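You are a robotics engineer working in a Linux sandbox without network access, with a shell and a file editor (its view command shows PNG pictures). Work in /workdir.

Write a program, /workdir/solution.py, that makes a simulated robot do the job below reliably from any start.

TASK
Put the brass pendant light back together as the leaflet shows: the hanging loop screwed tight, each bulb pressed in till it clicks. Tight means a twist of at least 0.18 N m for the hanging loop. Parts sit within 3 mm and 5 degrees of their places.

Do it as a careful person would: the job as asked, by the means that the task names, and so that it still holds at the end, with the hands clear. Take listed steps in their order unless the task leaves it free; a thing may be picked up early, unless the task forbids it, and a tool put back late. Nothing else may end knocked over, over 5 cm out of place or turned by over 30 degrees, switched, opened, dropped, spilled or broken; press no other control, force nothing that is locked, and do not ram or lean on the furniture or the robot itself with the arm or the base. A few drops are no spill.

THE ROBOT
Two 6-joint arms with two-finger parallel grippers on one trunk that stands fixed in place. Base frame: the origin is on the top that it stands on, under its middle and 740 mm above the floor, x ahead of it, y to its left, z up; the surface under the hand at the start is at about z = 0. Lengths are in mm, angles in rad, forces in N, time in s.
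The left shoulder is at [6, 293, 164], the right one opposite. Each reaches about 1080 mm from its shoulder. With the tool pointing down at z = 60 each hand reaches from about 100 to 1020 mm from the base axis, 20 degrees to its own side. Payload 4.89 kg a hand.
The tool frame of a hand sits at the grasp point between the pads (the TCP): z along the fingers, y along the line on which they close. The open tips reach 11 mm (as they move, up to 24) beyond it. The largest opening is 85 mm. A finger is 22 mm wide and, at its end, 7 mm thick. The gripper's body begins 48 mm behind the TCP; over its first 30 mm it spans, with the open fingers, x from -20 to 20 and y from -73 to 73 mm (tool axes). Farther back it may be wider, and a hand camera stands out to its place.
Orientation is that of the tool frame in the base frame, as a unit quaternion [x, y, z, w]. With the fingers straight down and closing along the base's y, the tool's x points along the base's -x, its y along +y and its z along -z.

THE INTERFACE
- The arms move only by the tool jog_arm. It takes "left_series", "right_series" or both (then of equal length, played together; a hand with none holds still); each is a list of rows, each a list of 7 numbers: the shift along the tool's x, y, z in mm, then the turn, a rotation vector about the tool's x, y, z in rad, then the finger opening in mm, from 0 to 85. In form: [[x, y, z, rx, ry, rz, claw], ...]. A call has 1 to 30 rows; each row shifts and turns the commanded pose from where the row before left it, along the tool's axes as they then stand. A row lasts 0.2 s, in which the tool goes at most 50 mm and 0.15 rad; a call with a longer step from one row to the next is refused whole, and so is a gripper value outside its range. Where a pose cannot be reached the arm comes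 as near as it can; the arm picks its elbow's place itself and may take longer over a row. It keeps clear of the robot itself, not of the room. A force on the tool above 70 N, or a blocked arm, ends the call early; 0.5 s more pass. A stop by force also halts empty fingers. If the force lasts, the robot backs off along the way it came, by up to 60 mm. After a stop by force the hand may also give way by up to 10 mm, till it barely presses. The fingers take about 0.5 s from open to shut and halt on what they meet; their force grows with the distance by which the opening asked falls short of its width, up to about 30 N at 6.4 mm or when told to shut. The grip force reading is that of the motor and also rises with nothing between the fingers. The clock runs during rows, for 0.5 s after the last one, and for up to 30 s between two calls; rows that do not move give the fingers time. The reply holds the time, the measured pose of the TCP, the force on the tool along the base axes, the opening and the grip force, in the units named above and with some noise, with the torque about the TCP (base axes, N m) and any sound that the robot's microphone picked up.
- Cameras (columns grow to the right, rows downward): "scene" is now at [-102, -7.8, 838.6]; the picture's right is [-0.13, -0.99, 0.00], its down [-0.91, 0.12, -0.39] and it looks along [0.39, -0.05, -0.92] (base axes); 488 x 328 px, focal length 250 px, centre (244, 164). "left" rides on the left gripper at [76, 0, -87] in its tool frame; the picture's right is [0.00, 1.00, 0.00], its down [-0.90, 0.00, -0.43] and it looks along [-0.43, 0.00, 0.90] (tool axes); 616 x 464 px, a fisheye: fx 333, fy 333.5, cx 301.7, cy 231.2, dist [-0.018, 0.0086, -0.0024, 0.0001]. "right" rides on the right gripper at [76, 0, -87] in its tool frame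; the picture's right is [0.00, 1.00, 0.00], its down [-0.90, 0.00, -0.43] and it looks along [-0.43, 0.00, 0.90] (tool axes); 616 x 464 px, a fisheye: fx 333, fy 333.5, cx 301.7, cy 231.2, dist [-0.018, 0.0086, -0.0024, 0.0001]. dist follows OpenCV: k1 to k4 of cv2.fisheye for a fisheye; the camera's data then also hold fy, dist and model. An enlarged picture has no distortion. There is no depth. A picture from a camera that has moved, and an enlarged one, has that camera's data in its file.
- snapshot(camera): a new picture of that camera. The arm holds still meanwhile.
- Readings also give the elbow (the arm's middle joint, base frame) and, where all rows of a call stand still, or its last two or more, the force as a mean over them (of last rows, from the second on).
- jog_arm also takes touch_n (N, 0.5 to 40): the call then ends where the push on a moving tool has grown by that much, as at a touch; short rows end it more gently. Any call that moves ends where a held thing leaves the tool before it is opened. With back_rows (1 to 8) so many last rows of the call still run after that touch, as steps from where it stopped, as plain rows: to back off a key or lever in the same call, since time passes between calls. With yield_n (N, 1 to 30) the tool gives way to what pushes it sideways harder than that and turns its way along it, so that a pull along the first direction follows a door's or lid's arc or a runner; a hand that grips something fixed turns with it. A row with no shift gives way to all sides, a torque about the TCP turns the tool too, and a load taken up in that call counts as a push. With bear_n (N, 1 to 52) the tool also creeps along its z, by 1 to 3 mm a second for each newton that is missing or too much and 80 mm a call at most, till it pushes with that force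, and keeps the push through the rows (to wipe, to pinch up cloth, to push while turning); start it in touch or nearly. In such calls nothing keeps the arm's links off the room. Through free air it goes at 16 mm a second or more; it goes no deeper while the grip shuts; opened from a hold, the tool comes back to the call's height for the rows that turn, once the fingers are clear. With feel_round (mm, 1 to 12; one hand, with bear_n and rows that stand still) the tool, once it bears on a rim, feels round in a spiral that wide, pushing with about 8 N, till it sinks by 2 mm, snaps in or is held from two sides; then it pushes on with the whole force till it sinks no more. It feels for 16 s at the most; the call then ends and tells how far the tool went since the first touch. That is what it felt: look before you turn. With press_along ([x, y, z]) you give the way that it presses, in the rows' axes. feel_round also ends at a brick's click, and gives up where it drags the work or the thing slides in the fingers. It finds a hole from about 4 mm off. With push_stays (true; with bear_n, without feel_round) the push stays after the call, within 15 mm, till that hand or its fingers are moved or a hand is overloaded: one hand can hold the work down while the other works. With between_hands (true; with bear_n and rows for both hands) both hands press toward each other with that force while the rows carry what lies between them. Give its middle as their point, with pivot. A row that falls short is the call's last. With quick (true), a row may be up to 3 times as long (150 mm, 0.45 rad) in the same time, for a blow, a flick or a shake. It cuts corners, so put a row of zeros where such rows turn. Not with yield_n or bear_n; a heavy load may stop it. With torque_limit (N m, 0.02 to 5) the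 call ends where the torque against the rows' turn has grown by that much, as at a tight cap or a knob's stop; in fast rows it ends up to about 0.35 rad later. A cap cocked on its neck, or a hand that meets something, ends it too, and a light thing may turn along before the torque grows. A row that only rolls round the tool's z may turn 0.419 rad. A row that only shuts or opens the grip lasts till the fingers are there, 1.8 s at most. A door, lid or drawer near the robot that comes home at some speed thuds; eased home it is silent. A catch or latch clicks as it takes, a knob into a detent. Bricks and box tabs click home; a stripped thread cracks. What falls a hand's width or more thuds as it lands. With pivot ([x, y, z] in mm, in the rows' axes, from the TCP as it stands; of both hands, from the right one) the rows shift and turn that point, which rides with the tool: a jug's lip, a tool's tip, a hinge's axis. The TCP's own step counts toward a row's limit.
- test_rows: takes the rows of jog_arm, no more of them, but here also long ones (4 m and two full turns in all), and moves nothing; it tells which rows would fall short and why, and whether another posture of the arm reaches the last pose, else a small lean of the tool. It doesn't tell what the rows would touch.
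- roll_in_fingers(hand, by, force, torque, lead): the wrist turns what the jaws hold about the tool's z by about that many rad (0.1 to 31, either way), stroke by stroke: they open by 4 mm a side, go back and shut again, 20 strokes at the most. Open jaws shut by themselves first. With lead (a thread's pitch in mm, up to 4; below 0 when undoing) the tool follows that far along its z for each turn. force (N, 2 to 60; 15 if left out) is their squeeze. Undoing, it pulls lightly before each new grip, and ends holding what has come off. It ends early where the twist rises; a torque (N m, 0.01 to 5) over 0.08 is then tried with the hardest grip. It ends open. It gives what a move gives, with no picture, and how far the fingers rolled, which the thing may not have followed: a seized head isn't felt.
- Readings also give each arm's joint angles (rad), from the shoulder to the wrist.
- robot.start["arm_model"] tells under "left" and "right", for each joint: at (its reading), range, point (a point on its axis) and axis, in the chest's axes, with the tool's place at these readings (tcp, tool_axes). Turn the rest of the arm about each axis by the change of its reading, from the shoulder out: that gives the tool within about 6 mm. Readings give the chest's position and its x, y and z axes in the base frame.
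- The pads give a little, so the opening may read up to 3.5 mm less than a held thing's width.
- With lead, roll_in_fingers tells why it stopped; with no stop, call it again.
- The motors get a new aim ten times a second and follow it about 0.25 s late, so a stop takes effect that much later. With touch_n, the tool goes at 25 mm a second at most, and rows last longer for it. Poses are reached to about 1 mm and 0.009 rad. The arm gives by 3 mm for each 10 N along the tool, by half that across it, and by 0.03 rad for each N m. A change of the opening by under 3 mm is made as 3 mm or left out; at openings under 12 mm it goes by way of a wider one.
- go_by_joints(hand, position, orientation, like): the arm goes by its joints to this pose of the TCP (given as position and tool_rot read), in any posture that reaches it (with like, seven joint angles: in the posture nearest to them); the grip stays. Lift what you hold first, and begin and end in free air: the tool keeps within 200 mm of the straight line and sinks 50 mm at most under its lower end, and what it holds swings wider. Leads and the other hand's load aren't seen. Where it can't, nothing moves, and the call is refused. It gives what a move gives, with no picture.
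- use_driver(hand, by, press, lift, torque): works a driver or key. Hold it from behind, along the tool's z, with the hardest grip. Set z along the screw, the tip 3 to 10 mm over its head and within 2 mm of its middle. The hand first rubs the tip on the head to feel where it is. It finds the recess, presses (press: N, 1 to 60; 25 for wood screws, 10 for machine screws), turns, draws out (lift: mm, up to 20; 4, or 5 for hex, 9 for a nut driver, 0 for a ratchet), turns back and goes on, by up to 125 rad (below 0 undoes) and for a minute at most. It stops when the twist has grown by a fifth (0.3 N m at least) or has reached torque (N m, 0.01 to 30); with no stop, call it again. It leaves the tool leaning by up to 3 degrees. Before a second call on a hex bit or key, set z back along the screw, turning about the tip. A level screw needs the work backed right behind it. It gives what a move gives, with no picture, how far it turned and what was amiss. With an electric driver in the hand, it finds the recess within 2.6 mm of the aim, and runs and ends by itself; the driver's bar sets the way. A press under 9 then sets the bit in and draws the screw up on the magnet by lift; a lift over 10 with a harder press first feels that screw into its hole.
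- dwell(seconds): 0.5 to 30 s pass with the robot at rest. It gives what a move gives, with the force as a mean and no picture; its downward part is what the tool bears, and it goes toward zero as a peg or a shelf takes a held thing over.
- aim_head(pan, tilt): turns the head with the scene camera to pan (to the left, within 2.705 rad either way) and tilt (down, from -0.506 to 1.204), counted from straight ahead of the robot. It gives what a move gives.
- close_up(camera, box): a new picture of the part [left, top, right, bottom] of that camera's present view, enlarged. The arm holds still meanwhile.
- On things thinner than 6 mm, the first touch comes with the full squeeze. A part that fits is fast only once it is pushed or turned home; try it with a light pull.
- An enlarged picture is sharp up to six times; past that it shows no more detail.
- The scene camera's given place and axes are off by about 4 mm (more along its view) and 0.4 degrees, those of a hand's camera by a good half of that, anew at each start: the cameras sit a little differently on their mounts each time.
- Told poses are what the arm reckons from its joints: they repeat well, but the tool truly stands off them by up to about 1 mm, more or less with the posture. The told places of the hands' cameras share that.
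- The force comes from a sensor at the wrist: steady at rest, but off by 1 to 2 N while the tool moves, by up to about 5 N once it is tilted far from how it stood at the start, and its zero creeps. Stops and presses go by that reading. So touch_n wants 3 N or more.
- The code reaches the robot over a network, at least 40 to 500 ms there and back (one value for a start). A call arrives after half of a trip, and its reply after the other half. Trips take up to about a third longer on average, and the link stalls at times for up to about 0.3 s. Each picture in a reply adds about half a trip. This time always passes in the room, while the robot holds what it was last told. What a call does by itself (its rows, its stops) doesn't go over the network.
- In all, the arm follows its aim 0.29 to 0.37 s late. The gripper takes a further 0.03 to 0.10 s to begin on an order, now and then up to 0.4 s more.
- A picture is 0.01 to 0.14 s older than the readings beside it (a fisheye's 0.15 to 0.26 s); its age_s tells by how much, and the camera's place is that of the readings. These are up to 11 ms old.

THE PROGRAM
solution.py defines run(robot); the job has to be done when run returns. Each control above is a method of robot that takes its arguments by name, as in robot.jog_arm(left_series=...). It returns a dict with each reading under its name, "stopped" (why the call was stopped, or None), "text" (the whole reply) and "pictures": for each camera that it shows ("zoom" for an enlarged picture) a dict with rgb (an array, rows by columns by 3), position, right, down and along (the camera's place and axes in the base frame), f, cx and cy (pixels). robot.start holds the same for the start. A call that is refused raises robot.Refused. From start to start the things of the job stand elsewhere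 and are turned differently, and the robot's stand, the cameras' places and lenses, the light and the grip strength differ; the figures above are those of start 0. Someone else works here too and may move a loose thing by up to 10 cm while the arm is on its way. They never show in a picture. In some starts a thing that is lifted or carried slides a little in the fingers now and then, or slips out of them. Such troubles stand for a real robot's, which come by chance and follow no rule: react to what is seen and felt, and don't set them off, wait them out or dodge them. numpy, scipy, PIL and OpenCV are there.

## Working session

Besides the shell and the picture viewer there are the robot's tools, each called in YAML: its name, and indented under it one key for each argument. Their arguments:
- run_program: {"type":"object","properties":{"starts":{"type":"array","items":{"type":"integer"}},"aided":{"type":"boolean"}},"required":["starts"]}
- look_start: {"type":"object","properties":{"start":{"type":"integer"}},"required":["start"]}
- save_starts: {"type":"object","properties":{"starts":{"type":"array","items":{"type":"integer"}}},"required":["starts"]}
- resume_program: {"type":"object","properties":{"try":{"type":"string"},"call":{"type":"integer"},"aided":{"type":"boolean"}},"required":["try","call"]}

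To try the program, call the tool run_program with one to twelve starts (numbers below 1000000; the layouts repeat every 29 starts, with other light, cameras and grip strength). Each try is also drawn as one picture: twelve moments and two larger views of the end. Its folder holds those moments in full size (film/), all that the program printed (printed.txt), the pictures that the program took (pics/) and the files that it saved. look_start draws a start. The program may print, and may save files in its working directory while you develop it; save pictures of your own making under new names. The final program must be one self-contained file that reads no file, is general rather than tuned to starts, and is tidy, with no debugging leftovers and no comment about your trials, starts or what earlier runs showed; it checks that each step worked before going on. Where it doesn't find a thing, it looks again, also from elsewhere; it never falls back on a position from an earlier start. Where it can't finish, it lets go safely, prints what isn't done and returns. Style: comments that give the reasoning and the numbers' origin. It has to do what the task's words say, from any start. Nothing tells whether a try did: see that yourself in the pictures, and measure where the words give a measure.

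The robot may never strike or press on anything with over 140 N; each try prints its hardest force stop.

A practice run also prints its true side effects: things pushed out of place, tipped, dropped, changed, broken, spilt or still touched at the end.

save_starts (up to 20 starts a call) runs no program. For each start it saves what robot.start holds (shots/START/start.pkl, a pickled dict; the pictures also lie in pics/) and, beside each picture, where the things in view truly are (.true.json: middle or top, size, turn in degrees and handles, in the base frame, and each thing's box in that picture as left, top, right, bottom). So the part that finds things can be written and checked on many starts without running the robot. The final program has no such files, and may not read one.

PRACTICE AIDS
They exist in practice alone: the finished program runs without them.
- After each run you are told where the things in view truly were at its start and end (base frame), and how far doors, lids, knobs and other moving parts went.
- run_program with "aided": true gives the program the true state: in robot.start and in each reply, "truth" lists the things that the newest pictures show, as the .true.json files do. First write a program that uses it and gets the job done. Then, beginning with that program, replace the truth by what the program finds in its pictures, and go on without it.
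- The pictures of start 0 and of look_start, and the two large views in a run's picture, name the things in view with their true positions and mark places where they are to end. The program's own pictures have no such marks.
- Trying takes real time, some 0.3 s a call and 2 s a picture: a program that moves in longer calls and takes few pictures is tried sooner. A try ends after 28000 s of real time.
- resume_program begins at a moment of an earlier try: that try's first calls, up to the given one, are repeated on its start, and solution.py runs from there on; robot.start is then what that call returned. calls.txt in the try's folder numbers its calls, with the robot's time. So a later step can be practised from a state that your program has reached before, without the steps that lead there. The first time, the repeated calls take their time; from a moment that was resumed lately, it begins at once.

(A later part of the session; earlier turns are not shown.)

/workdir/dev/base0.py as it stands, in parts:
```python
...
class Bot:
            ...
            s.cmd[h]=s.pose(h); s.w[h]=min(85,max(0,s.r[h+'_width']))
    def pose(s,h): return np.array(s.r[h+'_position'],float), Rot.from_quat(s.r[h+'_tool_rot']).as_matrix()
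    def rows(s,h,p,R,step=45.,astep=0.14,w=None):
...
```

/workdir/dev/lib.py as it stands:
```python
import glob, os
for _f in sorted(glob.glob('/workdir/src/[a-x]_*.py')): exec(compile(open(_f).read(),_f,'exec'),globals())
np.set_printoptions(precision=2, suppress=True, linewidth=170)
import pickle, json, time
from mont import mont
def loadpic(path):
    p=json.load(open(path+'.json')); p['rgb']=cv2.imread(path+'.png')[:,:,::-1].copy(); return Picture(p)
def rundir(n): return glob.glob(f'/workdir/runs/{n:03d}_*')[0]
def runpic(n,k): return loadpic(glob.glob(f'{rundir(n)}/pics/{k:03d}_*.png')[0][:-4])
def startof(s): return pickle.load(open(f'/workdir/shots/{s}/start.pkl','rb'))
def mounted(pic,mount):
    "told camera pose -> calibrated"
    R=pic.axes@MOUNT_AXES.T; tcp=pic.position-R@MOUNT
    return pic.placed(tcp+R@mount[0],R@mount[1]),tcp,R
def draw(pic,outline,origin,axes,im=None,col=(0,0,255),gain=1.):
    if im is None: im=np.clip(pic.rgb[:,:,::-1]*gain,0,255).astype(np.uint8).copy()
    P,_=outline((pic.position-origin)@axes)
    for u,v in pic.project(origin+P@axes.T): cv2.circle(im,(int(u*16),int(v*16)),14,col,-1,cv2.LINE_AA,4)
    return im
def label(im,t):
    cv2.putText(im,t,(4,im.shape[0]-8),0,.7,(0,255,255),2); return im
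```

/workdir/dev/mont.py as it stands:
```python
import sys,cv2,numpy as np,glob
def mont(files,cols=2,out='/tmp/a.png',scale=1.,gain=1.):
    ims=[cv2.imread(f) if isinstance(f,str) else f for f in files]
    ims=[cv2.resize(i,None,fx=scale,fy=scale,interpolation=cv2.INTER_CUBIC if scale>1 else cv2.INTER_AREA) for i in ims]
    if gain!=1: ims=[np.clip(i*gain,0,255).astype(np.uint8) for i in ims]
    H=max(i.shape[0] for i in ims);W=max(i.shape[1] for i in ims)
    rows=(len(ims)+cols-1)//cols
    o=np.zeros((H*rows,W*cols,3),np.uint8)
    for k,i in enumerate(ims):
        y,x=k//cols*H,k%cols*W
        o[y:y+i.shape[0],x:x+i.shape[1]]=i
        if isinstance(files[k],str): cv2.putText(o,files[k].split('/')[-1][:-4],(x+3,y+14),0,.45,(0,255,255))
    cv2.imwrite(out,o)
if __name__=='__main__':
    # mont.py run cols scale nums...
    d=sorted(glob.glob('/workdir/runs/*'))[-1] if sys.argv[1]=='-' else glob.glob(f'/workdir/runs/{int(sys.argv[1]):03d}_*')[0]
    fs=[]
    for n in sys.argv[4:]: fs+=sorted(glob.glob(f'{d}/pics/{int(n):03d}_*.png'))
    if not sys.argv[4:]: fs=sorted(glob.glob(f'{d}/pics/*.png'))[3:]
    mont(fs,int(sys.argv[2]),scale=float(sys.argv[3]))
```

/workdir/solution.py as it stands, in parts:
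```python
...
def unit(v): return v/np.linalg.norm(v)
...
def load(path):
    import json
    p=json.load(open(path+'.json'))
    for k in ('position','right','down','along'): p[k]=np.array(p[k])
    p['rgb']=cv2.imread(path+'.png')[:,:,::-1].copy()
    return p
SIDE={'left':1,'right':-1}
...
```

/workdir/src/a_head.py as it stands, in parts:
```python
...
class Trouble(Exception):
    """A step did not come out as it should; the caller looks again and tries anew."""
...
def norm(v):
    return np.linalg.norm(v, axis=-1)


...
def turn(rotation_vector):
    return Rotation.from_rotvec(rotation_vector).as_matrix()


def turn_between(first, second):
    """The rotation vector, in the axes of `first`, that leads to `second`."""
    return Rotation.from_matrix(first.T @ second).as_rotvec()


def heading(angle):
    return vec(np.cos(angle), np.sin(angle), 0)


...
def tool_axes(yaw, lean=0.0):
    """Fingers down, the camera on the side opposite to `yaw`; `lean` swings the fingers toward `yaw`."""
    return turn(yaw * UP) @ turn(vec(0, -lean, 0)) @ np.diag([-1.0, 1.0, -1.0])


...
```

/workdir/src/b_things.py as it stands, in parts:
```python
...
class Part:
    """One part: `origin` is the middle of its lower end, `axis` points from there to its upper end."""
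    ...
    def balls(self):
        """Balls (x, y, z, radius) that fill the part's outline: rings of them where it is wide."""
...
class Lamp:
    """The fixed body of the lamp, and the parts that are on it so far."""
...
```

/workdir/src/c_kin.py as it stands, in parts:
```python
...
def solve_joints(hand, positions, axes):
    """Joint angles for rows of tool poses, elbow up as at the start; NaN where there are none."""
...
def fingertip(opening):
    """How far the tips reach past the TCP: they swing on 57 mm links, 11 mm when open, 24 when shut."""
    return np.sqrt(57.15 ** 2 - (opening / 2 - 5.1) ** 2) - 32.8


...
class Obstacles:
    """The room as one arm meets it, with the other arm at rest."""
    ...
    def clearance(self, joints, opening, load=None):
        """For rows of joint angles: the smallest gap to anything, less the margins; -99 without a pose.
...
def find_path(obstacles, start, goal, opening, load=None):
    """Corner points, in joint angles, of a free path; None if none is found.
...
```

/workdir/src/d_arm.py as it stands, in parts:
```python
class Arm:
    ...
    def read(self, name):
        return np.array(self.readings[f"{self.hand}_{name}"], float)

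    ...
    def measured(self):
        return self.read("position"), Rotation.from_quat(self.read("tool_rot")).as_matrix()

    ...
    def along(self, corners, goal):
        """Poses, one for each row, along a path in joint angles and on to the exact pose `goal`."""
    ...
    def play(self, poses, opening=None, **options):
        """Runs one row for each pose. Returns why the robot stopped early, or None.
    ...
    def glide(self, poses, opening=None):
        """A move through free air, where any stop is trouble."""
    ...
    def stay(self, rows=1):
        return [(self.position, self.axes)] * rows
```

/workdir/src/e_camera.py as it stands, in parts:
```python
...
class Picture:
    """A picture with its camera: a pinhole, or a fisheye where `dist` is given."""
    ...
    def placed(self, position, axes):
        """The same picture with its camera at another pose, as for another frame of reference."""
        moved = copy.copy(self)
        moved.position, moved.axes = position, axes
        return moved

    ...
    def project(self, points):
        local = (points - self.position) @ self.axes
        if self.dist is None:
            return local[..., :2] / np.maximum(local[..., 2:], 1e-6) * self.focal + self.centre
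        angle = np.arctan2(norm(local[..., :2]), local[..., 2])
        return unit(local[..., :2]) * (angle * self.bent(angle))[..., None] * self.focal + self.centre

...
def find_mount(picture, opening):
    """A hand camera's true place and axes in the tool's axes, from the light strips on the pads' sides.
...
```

View /tmp/a.png

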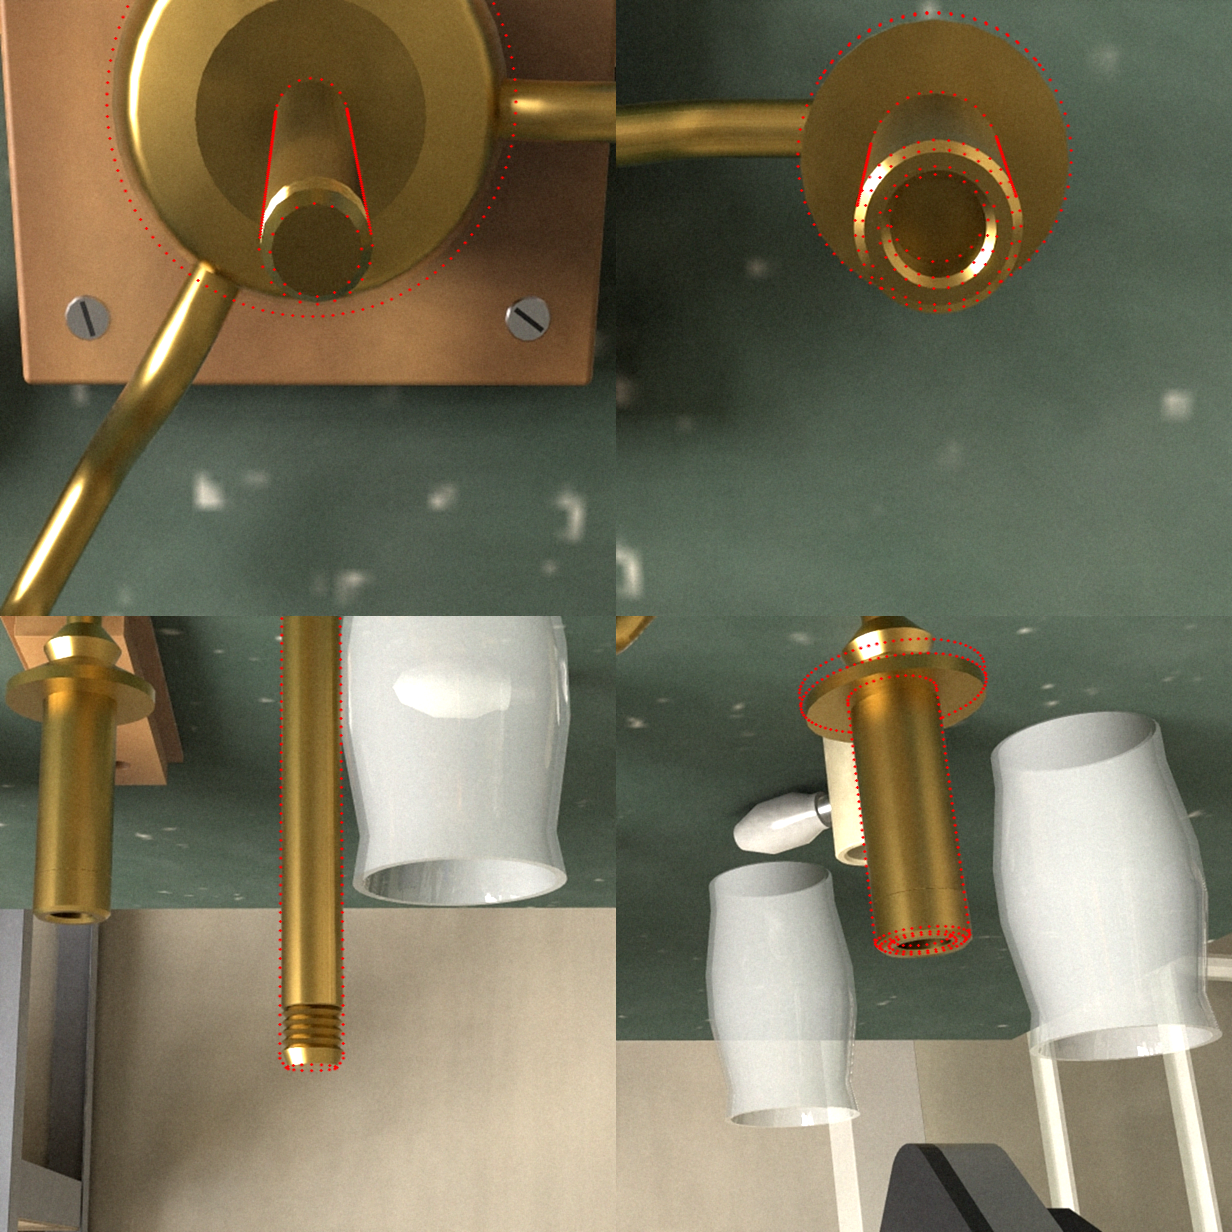

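```bash
cd /workdir/dev; cat > mk.sh <<'E'
#!/bin/bash
# mk.sh [dev files]: src + dev files -> solution.py
cd /workdir/dev; cat /workdir/src/[a-x]_*.py "$@" > /workdir/solution.py; python3 -m py_compile /workdir/solution.py; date
E
cat > xc.py <<'E'
np.set_printoptions(precision=2, suppress=True, linewidth=170)
import pickle
T11=dict(dish=[(304,42),(167,53),(182,233)],sleeve=[(288,149),(454,-273),(338,248)],shade=[(336,-256),(529,-290),(468,-426)],column=[(404,74)],collar=[(420,144)])
def lying(kind,c,head,rise=0.):
    ax=heading(np.radians(head))*np.cos(rise)+UP*np.sin(rise)
    return Part(kind,vec(*c)-ax*kind.height/2,ax)
def cam_pose(c,target,flipped=True):
    al=unit(target-c); dn=unit(UP-al*al[2])*(1 if flipped else -1)
    R=Rotation.from_matrix(np.stack([np.cross(dn,al),dn,al],1)@MOUNT_AXES.T).as_matrix()
    return c-R@MOUNT,R
class X:
    def __init__(s,robot,mounts=None):
        s.robot=robot; s.r=dict(robot.start); s.arms={h:Arm(robot,h,s.r) for h in SIDE}
        s.M={'left':(MOUNT+vec(-2.19,-.71,3.14),turn(vec(0,2.45,1)/1000)@MOUNT_AXES),'right':(MOUNT+vec(-.87,1.49,-2.54),turn(vec(.13,.75,-1.18)/1000)@MOUNT_AXES)}
        s.M={'left':(MOUNT+vec(-2.19,-.71,3.14),MOUNT_AXES@turn(vec(0,2.45,1)/1000)),'right':(MOUNT+vec(-.87,1.49,-2.54),MOUNT_AXES@turn(vec(.13,.75,-1.18)/1000))}
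        s.lamp=Lamp((299.3,-131.1),0.); s.leaflet=(vec(503,170,0),0.)
        K=dict(dish=DISH,sleeve=SLEEVE,shade=SHADE,column=COLUMN,collar=COLLAR)
        s.p={f'{n}{i}':Part(K[n],(*c,0)) for n in K for i,c in enumerate(T11[n])}
        for i,(c,y) in enumerate((((449,-335,9.5),51),((221,-184,9.5),49),((351,-365,9.5),-5))): s.p[f'bulb{i}']=lying(BULB,c,y+180)
        s.p['loop']=lying(LOOP,(150,-179,9.3),-168,-.3)
        s.load={h:None for h in SIDE}
    def obs(s,h): return Obstacles(h,s.arms[OTHER[h]].joints,s.lamp,s.leaflet,s.p.values())
    def say(s,h,t=''):
        a=s.arms[h]; print(f"t={s.r['time_s']} {h} {t} pos {a.read('position')} err {a.measured[0]-a.position} {turn_between(a.axes,a.measured[1])*1000} F {a.read('contact_force')} M {a.read('moment')} w {a.read('width')} g {a.read('grasp_force')} stop {s.r.get('stopped')}",
            [l for l in s.r['text'].split('\n') if not re.match(r'(left|right)_|time_s|chest|head',l)])
    def go(s,h,p,R,w=None,still=0):
        a=s.arms[h]; p=np.array(p,float); q=solve_joints(h,p,R)[0]; w=a.opening if w is None else w
        path=None if np.isnan(q).any() else find_path(s.obs(h),a.joints,q,max(w,float(a.read('width'))),s.load[h])
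        if path is None: print('NO PATH',h,p,q,s.obs(h).clearance([a.joints,q],w,s.load[h])); raise Trouble('no path')
        a.glide(a.along(path,(p,R))+[(p,R)]*still,w); s.say(h,f'go({len(path)})')
    def line(s,h,p,R=None,w=None,step=45,still=0,t='line',**kw):
        a=s.arms[h]; poses=a.line(np.array(p,float),R,step); st=a.play(poses+poses[-1:]*still,w,**kw); s.say(h,t); return st
    def hold(s,h,w,n=3,**kw):
        a=s.arms[h]; a.play(a.stay(n),w,**kw); s.say(h,'hold')
    def pic(s,h,P=None,size=30):
        a=s.arms[h]; p,R=a.measured
        if P is None: d=s.robot.snapshot(camera=h)['pictures'][h]
        else:
            c=Picture(dict(rgb=np.zeros((464,616,3)),position=p+R@s.M[h][0],right=R@MOUNT_AXES[:,0],down=R@MOUNT_AXES[:,1],along=R@MOUNT_AXES[:,2],f=333,cx=301.7,cy=231.2,dist=[-0.018,0.0086,-0.0024,0.0001]))
            d=s.robot.close_up(camera=h,box=c.box(np.array(P,float)+size*np.vstack([np.eye(3),-np.eye(3)]),2))['pictures']['zoom']
        d=Picture(d); R=d.axes@MOUNT_AXES.T
        s.log=getattr(s,'log',[]); s.log.append((h,dict(s.r,pictures=None))); pickle.dump(s.log,open('log.pkl','wb'))
        return d.placed(p+R@s.M[h][0],R@s.M[h][1])
    def aim(s,h,local,target):
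        a=s.arms[h]
        for i in range(3):
            p,R=a.measured; e=target-(p+R@local); print('   aim err',e)
            if norm(e[:2])<.2: break
            a.play(a.line(a.position+e)*3)
E
cat > x1.py <<'E'
def run(robot):
    x=X(robot); h='left'; o='right'; C=x.lamp.centre
    x.go(o,(450,-500,400),tool_axes(0))
    S=x.lamp.peg(0); Rp=tool_axes(-1.57)
    for name,yaw,peg,top in (('column0',0,None,159.5),('collar0',0,None,159.5),('dish0',0,0,115.5),('sleeve0',0,0,115.5)):
        print('==',name)
        part=x.p[name]; k=part.kind; R=tool_axes(yaw); w=min(85,k.width+20)
        z=k.grip+k.inset*-1+fingertip(k.width); P=part.origin+z*UP
        x.go(h,P+vec(76,0,120)*(k is not COLUMN)+vec(0,0,130)*(k is COLUMN),R,w,still=2); x.pic(h,part.middle,45)
        del x.p[name]
        x.go(h,P+70*UP,R); x.line(h,P,step=25); x.hold(h,0); 
        local=R.T@(part.origin-x.arms[h].measured[0]); print('local',local)
        x.load[h]=Part(k,local,-UP).balls(); x.line(h,P+90*UP,still=2); x.pic(h,x.arms[h].position-(z-k.height/2)*UP,max(38,k.height*.7))
        T=x.lamp.peg(peg)+top*UP
        x.go(h,T+(z+40)*UP+vec(0,-76,0),Rp,still=2); x.pic(h,T-30*UP,35)
        x.go(h,T+(z+40)*UP,Rp,still=2); x.pic(h,T+25*UP,55)
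        x.go(o,*cam_pose(T+vec(0,-240,50),T+50*UP),still=2); x.pic(o,T+(40+k.height/2)*UP,max(38,k.height*.7))
        x.line(h,T+(z+3)*UP,still=2); x.aim(h,local,T+3*UP); x.pic(o,T,38)
        x.line(h,x.arms[h].position-(top+3-k.seat+8)*UP,step=5,touch_n=5,t='down'); x.hold(h,0,2)
        print('bottom z',(x.arms[h].measured[0]+x.arms[h].measured[1]@local))
        x.hold(h,w); x.load[h]=None; x.line(h,x.arms[h].position+110*UP)
        x.p[name]=Part(k,x.lamp.peg(peg)+k.seat*UP); x.pic(o,x.p[name].middle,50)
E
./mk.sh xc.py x1.py
```

```text
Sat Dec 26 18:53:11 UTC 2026
```

run_program:
  starts: [11]
  aided: true

```text
start 11: the program ran to its end; ended at 117 s after 90 calls; force stops 0; side effects: none; picture: runs/010_start11/film.png
truly, at the start (base frame, mm): amber glass dish middle [304.0, 42.0, 7.0], turned -57.0 degrees; candle sleeve middle [454.0, -273.0, 22.0], turned 76.0 degrees; frosted glass shade middle [529.0, -290.0, 50.0], turned 14.0 degrees; amber glass dish middle [167.0, 53.0, 7.0], turned -117.0 degrees; candle sleeve middle [338.0, 248.0, 22.0], turned -133.0 degrees; frosted glass shade middle [336.0, -256.0, 50.0], turned -21.0 degrees; amber glass dish middle [182.0, 233.0, 7.0], turned 157.0 degrees; candle sleeve middle [288.0, 149.0, 22.0], turned -129.0 degrees; frosted glass shade middle [468.0, -426.0, 50.0], turned 144.0 degrees; blue glass column middle [404.0, 74.0, 35.0], turned 150.0 degrees; brass collar middle [420.0, 144.0, 10.0], turned -44.0 degrees; candle bulb middle [449.0, -335.0, 10.0], turned 51.0 degrees; candle bulb middle [221.0, -184.0, 10.0], turned 49.0 degrees; candle bulb middle [351.0, -365.0, 10.0], turned -5.0 degrees; hanging loop middle [150.0, -179.0, 9.0], turned -78.0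 degrees; leaflet middle [599.0, 170.0, 133.0], turned -90.0 degrees
truly, at the end (base frame, mm): amber glass dish middle [405.0, -131.0, 73.0], turned -148.0 degrees; candle sleeve middle [454.0, -273.0, 22.0], turned 76.0 degrees; frosted glass shade middle [529.0, -290.0, 50.0], turned 14.0 degrees; amber glass dish middle [167.0, 53.0, 7.0], turned -117.0 degrees; candle sleeve middle [338.0, 248.0, 22.0], turned -133.0 degrees; frosted glass shade middle [336.0, -256.0, 50.0], turned -21.0 degrees; amber glass dish middle [182.0, 233.0, 7.0], turned 157.0 degrees; candle sleeve middle [405.0, -130.0, 93.0], turned 139.0 degrees; frosted glass shade middle [468.0, -426.0, 50.0], turned 144.0 degrees; blue glass column middle [300.0, -131.0, 97.0], turned 60.0 degrees; brass collar middle [300.0, -131.0, 142.0], turned -135.0 degrees; candle bulb middle [449.0, -335.0, 10.0], turned 51.0 degrees; candle bulb middle [221.0, -184.0, 10.0], turned 49.0 degrees; candle bulb middle [351.0, -365.0, 10.0], turned -5.0 degrees; hanging loop middle [150.0, -179.0, 9.0], turned -78.0 degrees; bulb rack middle [230.0, -385.0, 7.0], turned -90.0 degrees
02  0.  ] w 24.4 g 26.7 stop None ["left joints allow a turn about the tool's z of: [3.491, -2.443]"]
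local [-0.4 -0.3 46. ]
t=98.5 left line pos [288.2 148.4 136.5] err [ 0.2  -0.6   0.59] [-3.4  0.6  2.3] F [-0.4  0.2 -0.5] M [-0.03 -0.05 -0.01] w 24.4 g 26.2 stop None ["left joints allow a turn about the tool's z of: [3.491, -2.443]"]
t=102.2 left go(2) pos [ 404.8 -207.3  201. ] err [ 0.25 -0.1  -0.2 ] [-2.4  -0.   -1.73] F [0.1 0.7 0. ] M [-0.1   0.01  0.01] w 24.4 g 26.6 stop None ["left joints allow a turn about the tool's z of: [2.269, -3.665]"]
t=104.0 left go(2) pos [ 404.7 -130.8  201. ] err [ 0.2   0.15 -0.2 ] [-1.2   1.2  -1.73] F [-0.5  0.1 -0.4] M [-0.01 -0.11  0.03] w 24.4 g 27.0 stop None ["left joints allow a turn about the tool's z of: [2.269, -3.665]"]
t=105.5 right go(2) pos [ 404.2 -260.5  196.4] err [-0.05 -0.25 -0.02] [-0.11 -1.57  4.33] F [ 0.8 -2.3  0.4] M [0.01 0.09 0.08] w 85.1 g 0.1 stop None ["right joints allow a turn about the tool's z of: [5.585, -0.524]"]
t=107.1 left line pos [ 404.1 -130.8  165. ] err [-0.2   0.3   0.59] [-2.62 -0.21 -1.73] F [ 0.1  0.2 -0.1] M [-0.04  0.01  0.02] w 24.4 g 26.3 stop None ["left joints allow a turn about the tool's z of: [2.269, -3.665]"]
   aim err [ 0.37  0.1  -0.5 ]
   aim err [ 0.27  0.1  -0.6 ]
   aim err [-0.73  0.4   0.6 ]
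t=112.5 left down pos [ 404.7 -130.7  160.3] err [0. 0. 0.] [0. 0. 0.] F [ 0.2  0.2 -0.1] M [-0.03  0.02  0.01] w 24.4 g 26.2 stop stopped in row 3 (left hand): the force on the tool changed by as much as was asked; the commanded pose now lies on the row's line, as far along as the tool got ["left joints allow a turn about the tool's z of: [2.269, -3.665]", "stopped in row 3 (left hand): the force on the tool changed by as much as was asked; the commanded pose now lies on the row's line, as far along as the tool got"]
t=113.6 left hold pos [ 404.7 -130.6  160.3] err [0.  0.1 0. ] [0. 0. 0.] F [-0.3 -0.1 -0.2] M [ 0.02 -0.05  0.01] w 24.4 g 26.6 stop None ["left joints allow a turn about the tool's z of: [2.269, -3.665]"]
bottom z [ 404.53 -131.    114.3 ]
t=115.3 left hold pos [ 404.7 -130.6  160.3] err [0.  0.1 0. ] [0. 0. 0.] F [-0.2  0.2  0. ] M [-0.02 -0.03  0.02] w 44.6 g 0.0 stop None ["left joints allow a turn about the tool's z of: [2.269, -3.665]"]
t=116.6 left line pos [ 404.3 -130.3  270.8] err [-0.4  0.4  0.5] [0. 0. 0.] F [ 0.  -0.2 -0.7] M [ 0.03 -0.01 -0.02] w 43.9 g 0.1 stop None ["left joints allow a turn about the tool's z of: [2.269, -3.665]"]
```

```bash
cd /workdir/dev; sed -i 's/(left|right)_|time_s|chest|head/(left|right)[_ ](?!hand)|time_s|chest|head/' xc.py; sed -e 's/\["left joints[^"]*"//; s/\["right joints[^"]*"//' ../runs/010_start11/printed.txt | grep -v "go(" | cut -c1-200 | head -70; ls ../runs/010_start11/pics/*.png | xargs -n1 basename | tr '\n' ' '; python3 mont.py 10 7 0.45
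```

```text
== column0
t=7.3 left line pos [404.1  73.8  74.4] err [ 0.1 -0.2 -0.4] [ 0.   1.7 -0. ] F [-0.2 -0.1  0.1] M [ 0.   -0.01 -0.01] w 46.5 g 0.0 stop None ]
t=8.9 left hold pos [404.1  73.7  74.7] err [ 0.1 -0.3 -0.1] [ 0.  -0.3 -0. ] F [0.  0.  0.7] M [-0.01  0.03  0.  ] w 25.1 g 26.9 stop None ]
local [ 0.1  0.3 74.7]
t=10.4 left line pos [404.   73.9 164.5] err [ 0.  -0.1 -0.3] [ 0.  -0.3 -0. ] F [ 0.   0.2 -2. ] M [-0.02  0.    0.  ] w 25.1 g 26.8 stop None ]
t=22.3 left line pos [ 298.6 -131.1  237.4] err [-0.7  0.   0.1] [-0.    2.4   3.08] F [ 0.2 -0.2 -1. ] M [0.01 0.04 0.01] w 25.1 g 26.3 stop None ]
   aim err [ 0.4  -0.31 -0.2 ]
   aim err [-0.8  -0.11 -0.2 ]
   aim err [ 0.2  -0.51  0.3 ]
t=31.6 left down pos [ 299.8 -131.   136.7] err [0. 0. 0.] [0. 0. 0.] F [ 0.   0.4 -1.3] M [ 0.02 -0.04 -0.02] w 25.1 g 26.7 stop stopped in row 23 (left hand): the force on the tool changed by as muc
t=32.8 left hold pos [ 299.9 -131.1  136.5] err [ 0.1 -0.1 -0.2] [ 1.42  1.41 -0.  ] F [0.6 3.4 0. ] M [ 0.09 -0.01 -0.01] w 25.1 g 26.4 stop None ]
bottom z [ 300.09 -130.9    61.8 ]
t=34.3 left hold pos [ 298.5 -131.8  136.5] err [-1.3 -0.8 -0.2] [ 1.42  1.41 -0.  ] F [-0.1  0.   0.2] M [-0.02  0.01 -0.01] w 45.5 g 0.1 stop None ]
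t=35.6 left line pos [ 298.7 -131.8  247.1] err [-1.1 -0.8  0.4] [ 1.42  1.41 -0.  ] F [-0.1 -0.1 -0.1] M [ 0.02 -0.04 -0.02] w 45.5 g 0.1 stop None ]
== collar0
t=42.0 left line pos [419.4 143.8  24.8] err [-0.6  -0.2  -0.19] [1.7 4.  0.3] F [0.1 0.  0.3] M [-0.01  0.01  0.02] w 54.8 g 0.0 stop None ]
t=43.5 left hold pos [419.5 143.8  24.9] err [-0.5  -0.2  -0.09] [1.7 2.  0.3] F [ 0.2 -0.3  0.5] M [0.04 0.01 0.02] w 36.0 g 26.7 stop None ]
local [-0.5  0.2 24.9]
t=45.0 left line pos [419.8 143.6 115.1] err [-0.2  -0.4   0.11] [ 1.7  2.  -1.7] F [ 0.1 -0.3 -0.8] M [ 0.02  0.01 -0.02] w 36.0 g 26.5 stop None ]
t=53.7 left line pos [ 299.2 -131.   187.6] err [-0.1   0.1   0.11] [0.   0.   3.08] F [ 0.2 -0.2 -0.3] M [0.01 0.03 0.  ] w 36.0 g 26.4 stop None ]
   aim err [-0.1  0.4 -0.2]
   aim err [-0.1  0.4 -0.3]
   aim err [-0.1 -0.5  0.2]
t=59.0 left down pos [ 299.1 -130.6  183.3] err [0. 0. 0.] [0. 0. 0.] F [-0.3 -0.3 -0.2] M [ 0.03 -0.05 -0.01] w 36.0 g 26.6 stop stopped in row 3 (left hand): the force on the tool changed by as much
t=60.1 left hold pos [ 299.1 -130.6  183.1] err [ 0.   0.  -0.2] [0. 0. 0.] F [ 0.  -0.1 -0.4] M [-0.01 -0.01 -0.01] w 36.0 g 27.3 stop None ]
bottom z [ 299.3 -131.1  158.2]
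t=61.6 left hold pos [ 299.1 -130.6  183. ] err [ 0.   0.  -0.3] [0. 0. 0.] F [-0.2 -0.2  0.1] M [ 0.02 -0.03 -0.01] w 54.8 g 0.0 stop None ]
t=63.0 left line pos [ 299.1 -130.7  293.8] err [ 0.  -0.1  0.5] [-0.   -2.83  0.  ] F [-0.3  0.1 -0.4] M [-0.01 -0.03  0.  ] w 54.8 g 0.1 stop None ]
== dish0
t=69.4 left line pos [304.1  41.4  20.7] err [ 0.1  -0.6   0.32] [-3.4  0.6 -6.8] F [ 0.  -0.2  0.6] M [-0.01  0.    0.  ] w 78.9 g 0.1 stop None ]
t=70.9 left hold pos [303.9  41.9  21. ] err [-0.1  -0.1   0.62] [-1.4  0.6 -6.8] F [ 0.  -0.2  0.5] M [0.02 0.   0.01] w 58.7 g 26.9 stop None ]
local [-0.1  0.1 21. ]
t=72.4 left line pos [304.3  42.2 110.3] err [ 0.3   0.2  -0.08] [-1.4  0.6 -6.8] F [ 0.   0.2 -0.9] M [-0.04  0.01 -0.01] w 58.7 g 26.5 stop None ]
t=81.4 left line pos [ 404.1 -130.8  139.1] err [-0.2   0.3   0.22] [ 1.2  -3.61 -1.73] F [-0.1 -0.3 -0.1] M [ 0.03 -0.04  0.01] w 58.7 g 26.9 stop None ]
   aim err [ 0.13 -0.11  0.4 ]
t=84.9 left down pos [ 404.7 -130.9   86.9] err [0. 0. 0.] [0. 0. 0.] F [ 0.  -0.3  1.2] M [-0.01 -0.03  0.  ] w 58.7 g 27.4 stop stopped in row 13 (left hand): the force on the tool changed by as muc
t=86.0 left hold pos [ 404.7 -130.8   86.9] err [0.  0.1 0. ] [0. 0. 0.] F [0.2 0.1 0.4] M [-0.03 -0.01  0.  ] w 58.7 g 26.2 stop None ]
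bottom z [ 404.77 -130.99   65.9 ]
t=87.5 left hold pos [ 404.7 -130.8   86.8] err [ 0.   0.1 -0.1] [0. 0. 0.] F [ 0.1  0.2 -0.1] M [-0.04 -0.01  0.01] w 78.9 g 0.0 stop None ]
t=88.8 left line pos [ 404.2 -131.1  197.6] err [-0.5 -0.2  0.7] [-1.41 -1.42  0.  ] F [ 0.3  0.1 -0.5] M [ 0.    0.04 -0.01] w 78.9 g 0.1 stop None ]
== sleeve0
t=95.5 left line pos [287.7 149.4  45.9] err [-0.3   0.4  -0.01] [-3.4  0.6  2.3] F [-0.1 -0.1  0.1] M [ 0.   -0.03  0.  ] w 44.9 g 0.1 stop None ]
t=97.0 left hold pos [287.6 149.3  46. ] err [-0.4   0.3   0.09] [-3.4  0.6  2.3] F [-0.1 -0.1  0.3] M [ 0.   -0.02  0.  ] w 24.4 g 26.7 stop None ]
local [-0.4 -0.3 46. ]
t=98.5 left line pos [288.2 148.4 136.5] err [ 0.2  -0.6   0.59] [-3.4  0.6  2.3] F [-0.4  0.2 -0.5] M [-0.03 -0.05 -0.01] w 24.4 g 26.2 stop None ]
t=107.1 left line pos [ 404.1 -130.8  165. ] err [-0.2   0.3   0.59] [-2.62 -0.21 -1.73] F [ 0.1  0.2 -0.1] M [-0.04  0.01  0.02] w 24.4 g 26.3 stop None ]
   aim err [ 0.37  0.1  -0.5 ]
   aim err [ 0.27  0.1  -0.6 ]
   aim err [-0.73  0.4   0.6 ]
t=112.5 left down pos [ 404.7 -130.7  160.3] err [0. 0. 0.] [0. 0. 0.] F [ 0.2  0.2 -0.1] M [-0.03  0.02  0.01] w 24.4 g 26.2 stop stopped in row 3 (left hand): the force on the tool changed by as muc
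t=113.6 left hold pos [ 404.7 -130.6  160.3] err [0.  0.1 0. ] [0. 0. 0.] F [-0.3 -0.1 -0.2] M [ 0.02 -0.05  0.01] w 24.4 g 26.6 stop None ]
bottom z [ 404.53 -131.    114.3 ]
t=115.3 left hold pos [ 404.7 -130.6  160.3] err [0.  0.1 0. ] [0. 0. 0.] F [-0.2  0.2  0. ] M [-0.02 -0.03  0.02] w 44.6 g 0.0 stop None ]
t=116.6 left line pos [ 404.3 -130.3  270.8] err [-0.4  0.4  0.5] [0. 0. 0.] F [ 0.  -0.2 -0.7] M [ 0.03 -0.01 -0.02] w 43.9 g 0.1 stop None ]
000_left.png 000_right.png 000_scene.png 003_zoom.png 009_zoom.png 012_zoom.png 014_zoom.png 017_zoom.png 023_zoom.png 029_zoom.png 032_zoom.png 038_zoom.png 040_zoom.png 043_zoom.png 045_zoom.png 051_zoom.png 057_zoom.png 060_zoom.png 066_zoom.png 068_zoom.png 071_zoom.png 073_zoom.png 075_zoom.png 081_zoom.png 084_zoom.png 090_zoom.png 092_zoom.png 095_zoom.png 097_zoom.png 103_zoom.png 109_zoom.png 
```

View /tmp/a.png

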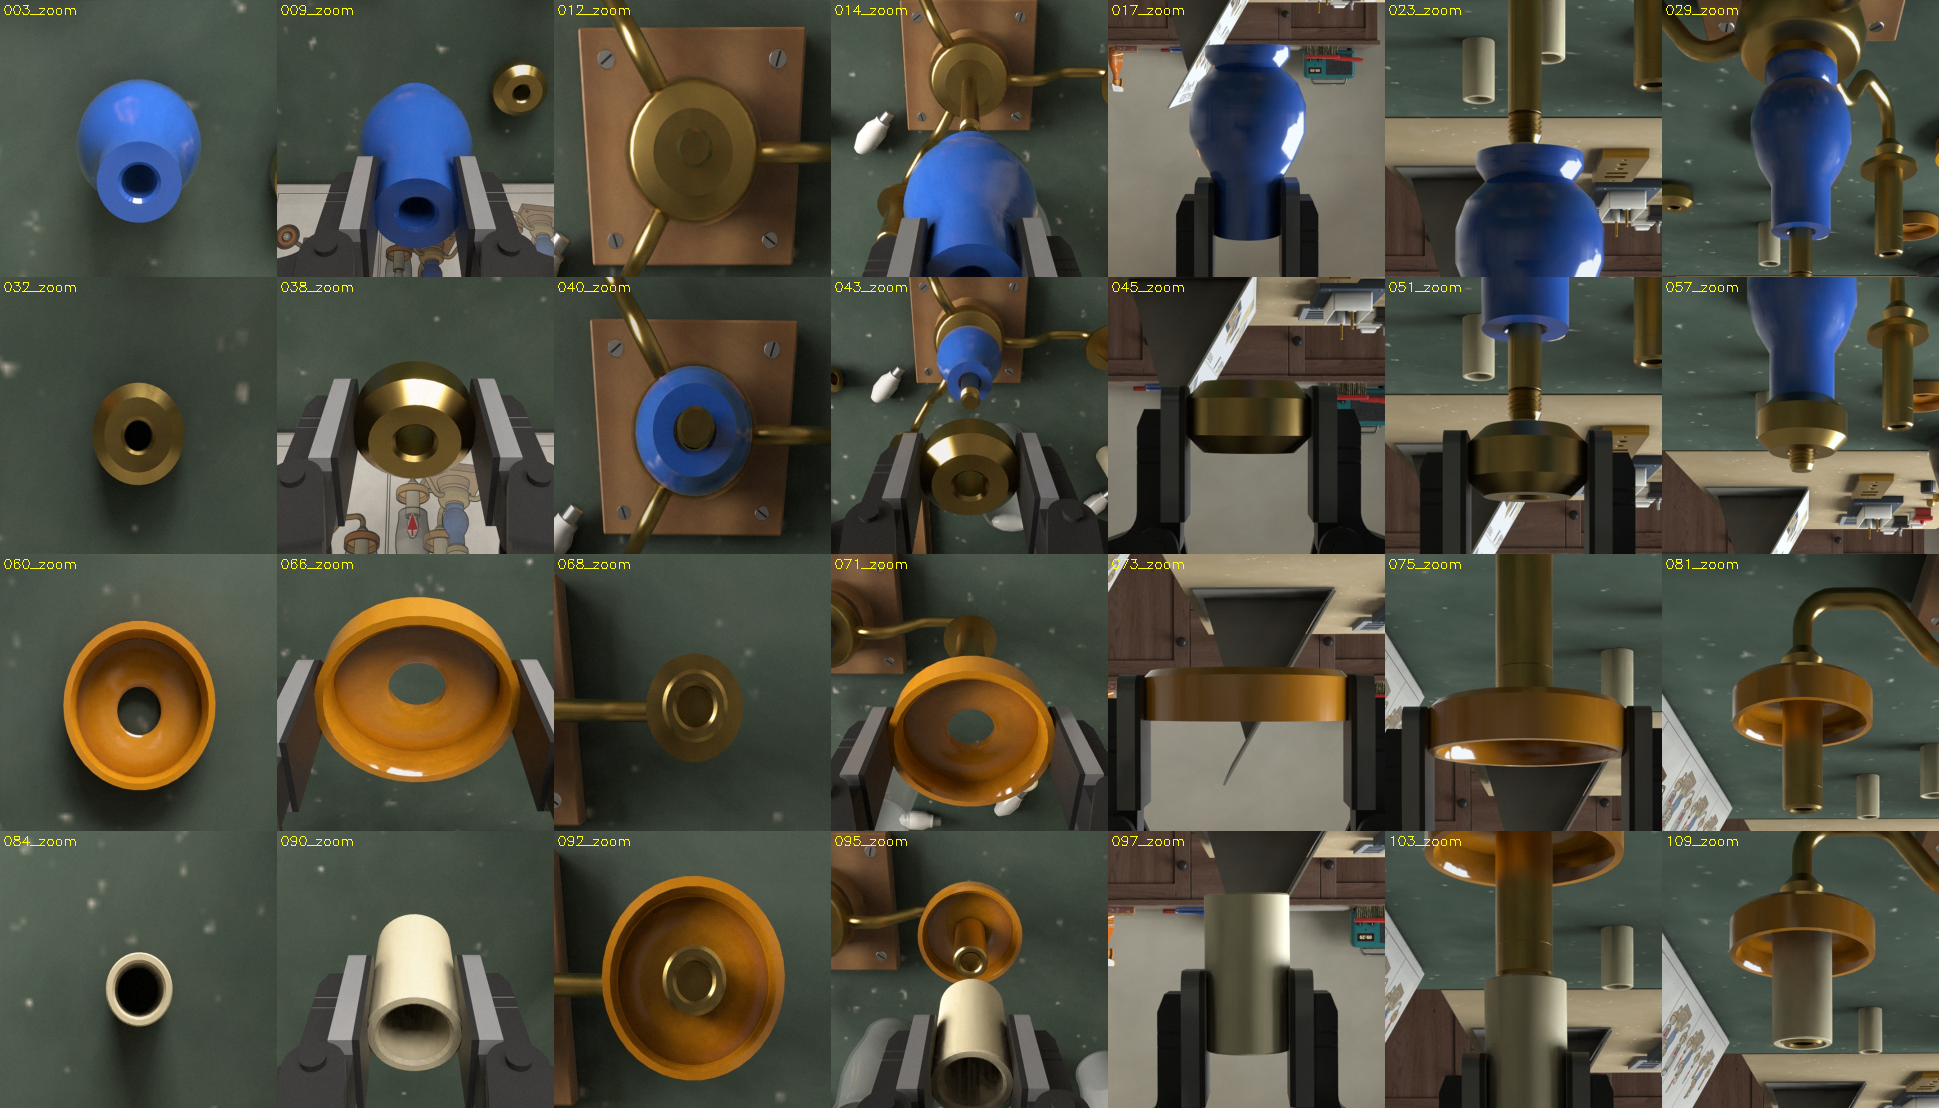

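```bash
cd /workdir/dev; cat >> lib.py <<'E'
def runpics(n,M):
    "calibrated pictures of an experiment run: {call: (picture, readings)}"
    log=pickle.load(open(rundir(n)+'/log.pkl','rb')); fs=[f for f in sorted(glob.glob(rundir(n)+'/pics/*.png')) if '/000_' not in f][-len(log):]; out={}
    for f,(h,r) in zip(fs,log):
        p=loadpic(f[:-4]); R=p.axes@MOUNT_AXES.T
        out[int(os.path.basename(f)[:3])]=(p.placed(np.array(r[h+'_position'])+R@M[h][0],R@M[h][1]),r)
    return out
def mounts(s):
    st=startof(s); return {h:find_mount(Picture(st['pictures'][h]),st[h+'_width']) for h in SIDE}
def rect(pic,O,U,V,ur,vr,sc=3,grid=10,gain=1.,lab=2):
    us=np.arange(ur[0],ur[1],1/sc); vs=np.arange(vr[1],vr[0],-1/sc); uu,vv=np.meshgrid(us,vs)
    m=pic.project(np.array(O,float)+uu[...,None]*np.array(U,float)+vv[...,None]*np.array(V,float)).astype(np.float32)
    im=np.clip(cv2.remap(pic.rgb[:,:,::-1].copy(),m[...,0],m[...,1],cv2.INTER_CUBIC)*gain,0,255).astype(np.uint8); o=im.copy()
    for u in range(int(np.ceil(ur[0]/grid))*grid,int(ur[1]),grid):
        x=int(round((u-ur[0])*sc)); cv2.line(o,(x,0),(x,o.shape[0]),(0,255,255) if u%(grid*lab)==0 else (0,140,140))
    for v in range(int(np.ceil(vr[0]/grid))*grid,int(vr[1]),grid):
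        y=int(round((vr[1]-v)*sc)); cv2.line(o,(0,y),(o.shape[1],y),(0,255,255) if v%(grid*lab)==0 else (0,140,140))
    o=cv2.addWeighted(o,.3,im,.7,0)
    for u in range(int(np.ceil(ur[0]/grid/lab))*grid*lab,int(ur[1]),grid*lab): cv2.putText(o,str(u),(int((u-ur[0])*sc)-8,12),0,.4,(0,255,0))
    for v in range(int(np.ceil(vr[0]/grid/lab))*grid*lab,int(vr[1]),grid*lab): cv2.putText(o,str(v),(0,int((vr[1]-v)*sc)+4),0,.4,(0,255,0))
    return o
E
sed -i "/s.M={'left':(MOUNT+vec(-2.19,-.71,3.14),turn/d" xc.py
cat > /tmp/t.py <<'E'
import sys; sys.path.insert(0,'/workdir/dev')
from lib import *
M=mounts(11); P=runpics(10,M); ims=[]
for k,z,ur,vr in ((17,74.7,(-24,24),(-3,73)),(45,24.9,(-20,20),(-3,23)),(73,21,(-33,10),(-3,17)),(97,46,(-15,15),(-3,48))):
    p,r=P[k]; O=np.array(r['left_position'])-z*UP
    ims.append(rect(p,O,vec(1,0,0),UP,ur,vr,10,5,1.5))
b=np.zeros((760,440,3),np.uint8); b[:260,:400]=ims[1]; b[300:500,:430]=ims[2]
a=np.zeros((760,300,3),np.uint8); a[:510]=ims[3]
c=rect(P[81][0],vec(404.6,-131,0),vec(1,0,0),UP,(-33,15),(44,120),10,5,1.5)
cv2.imwrite('/tmp/a.png',np.hstack([ims[0],b,a,c]))
E
python3 /tmp/t.py
```

```text
(no output)
```

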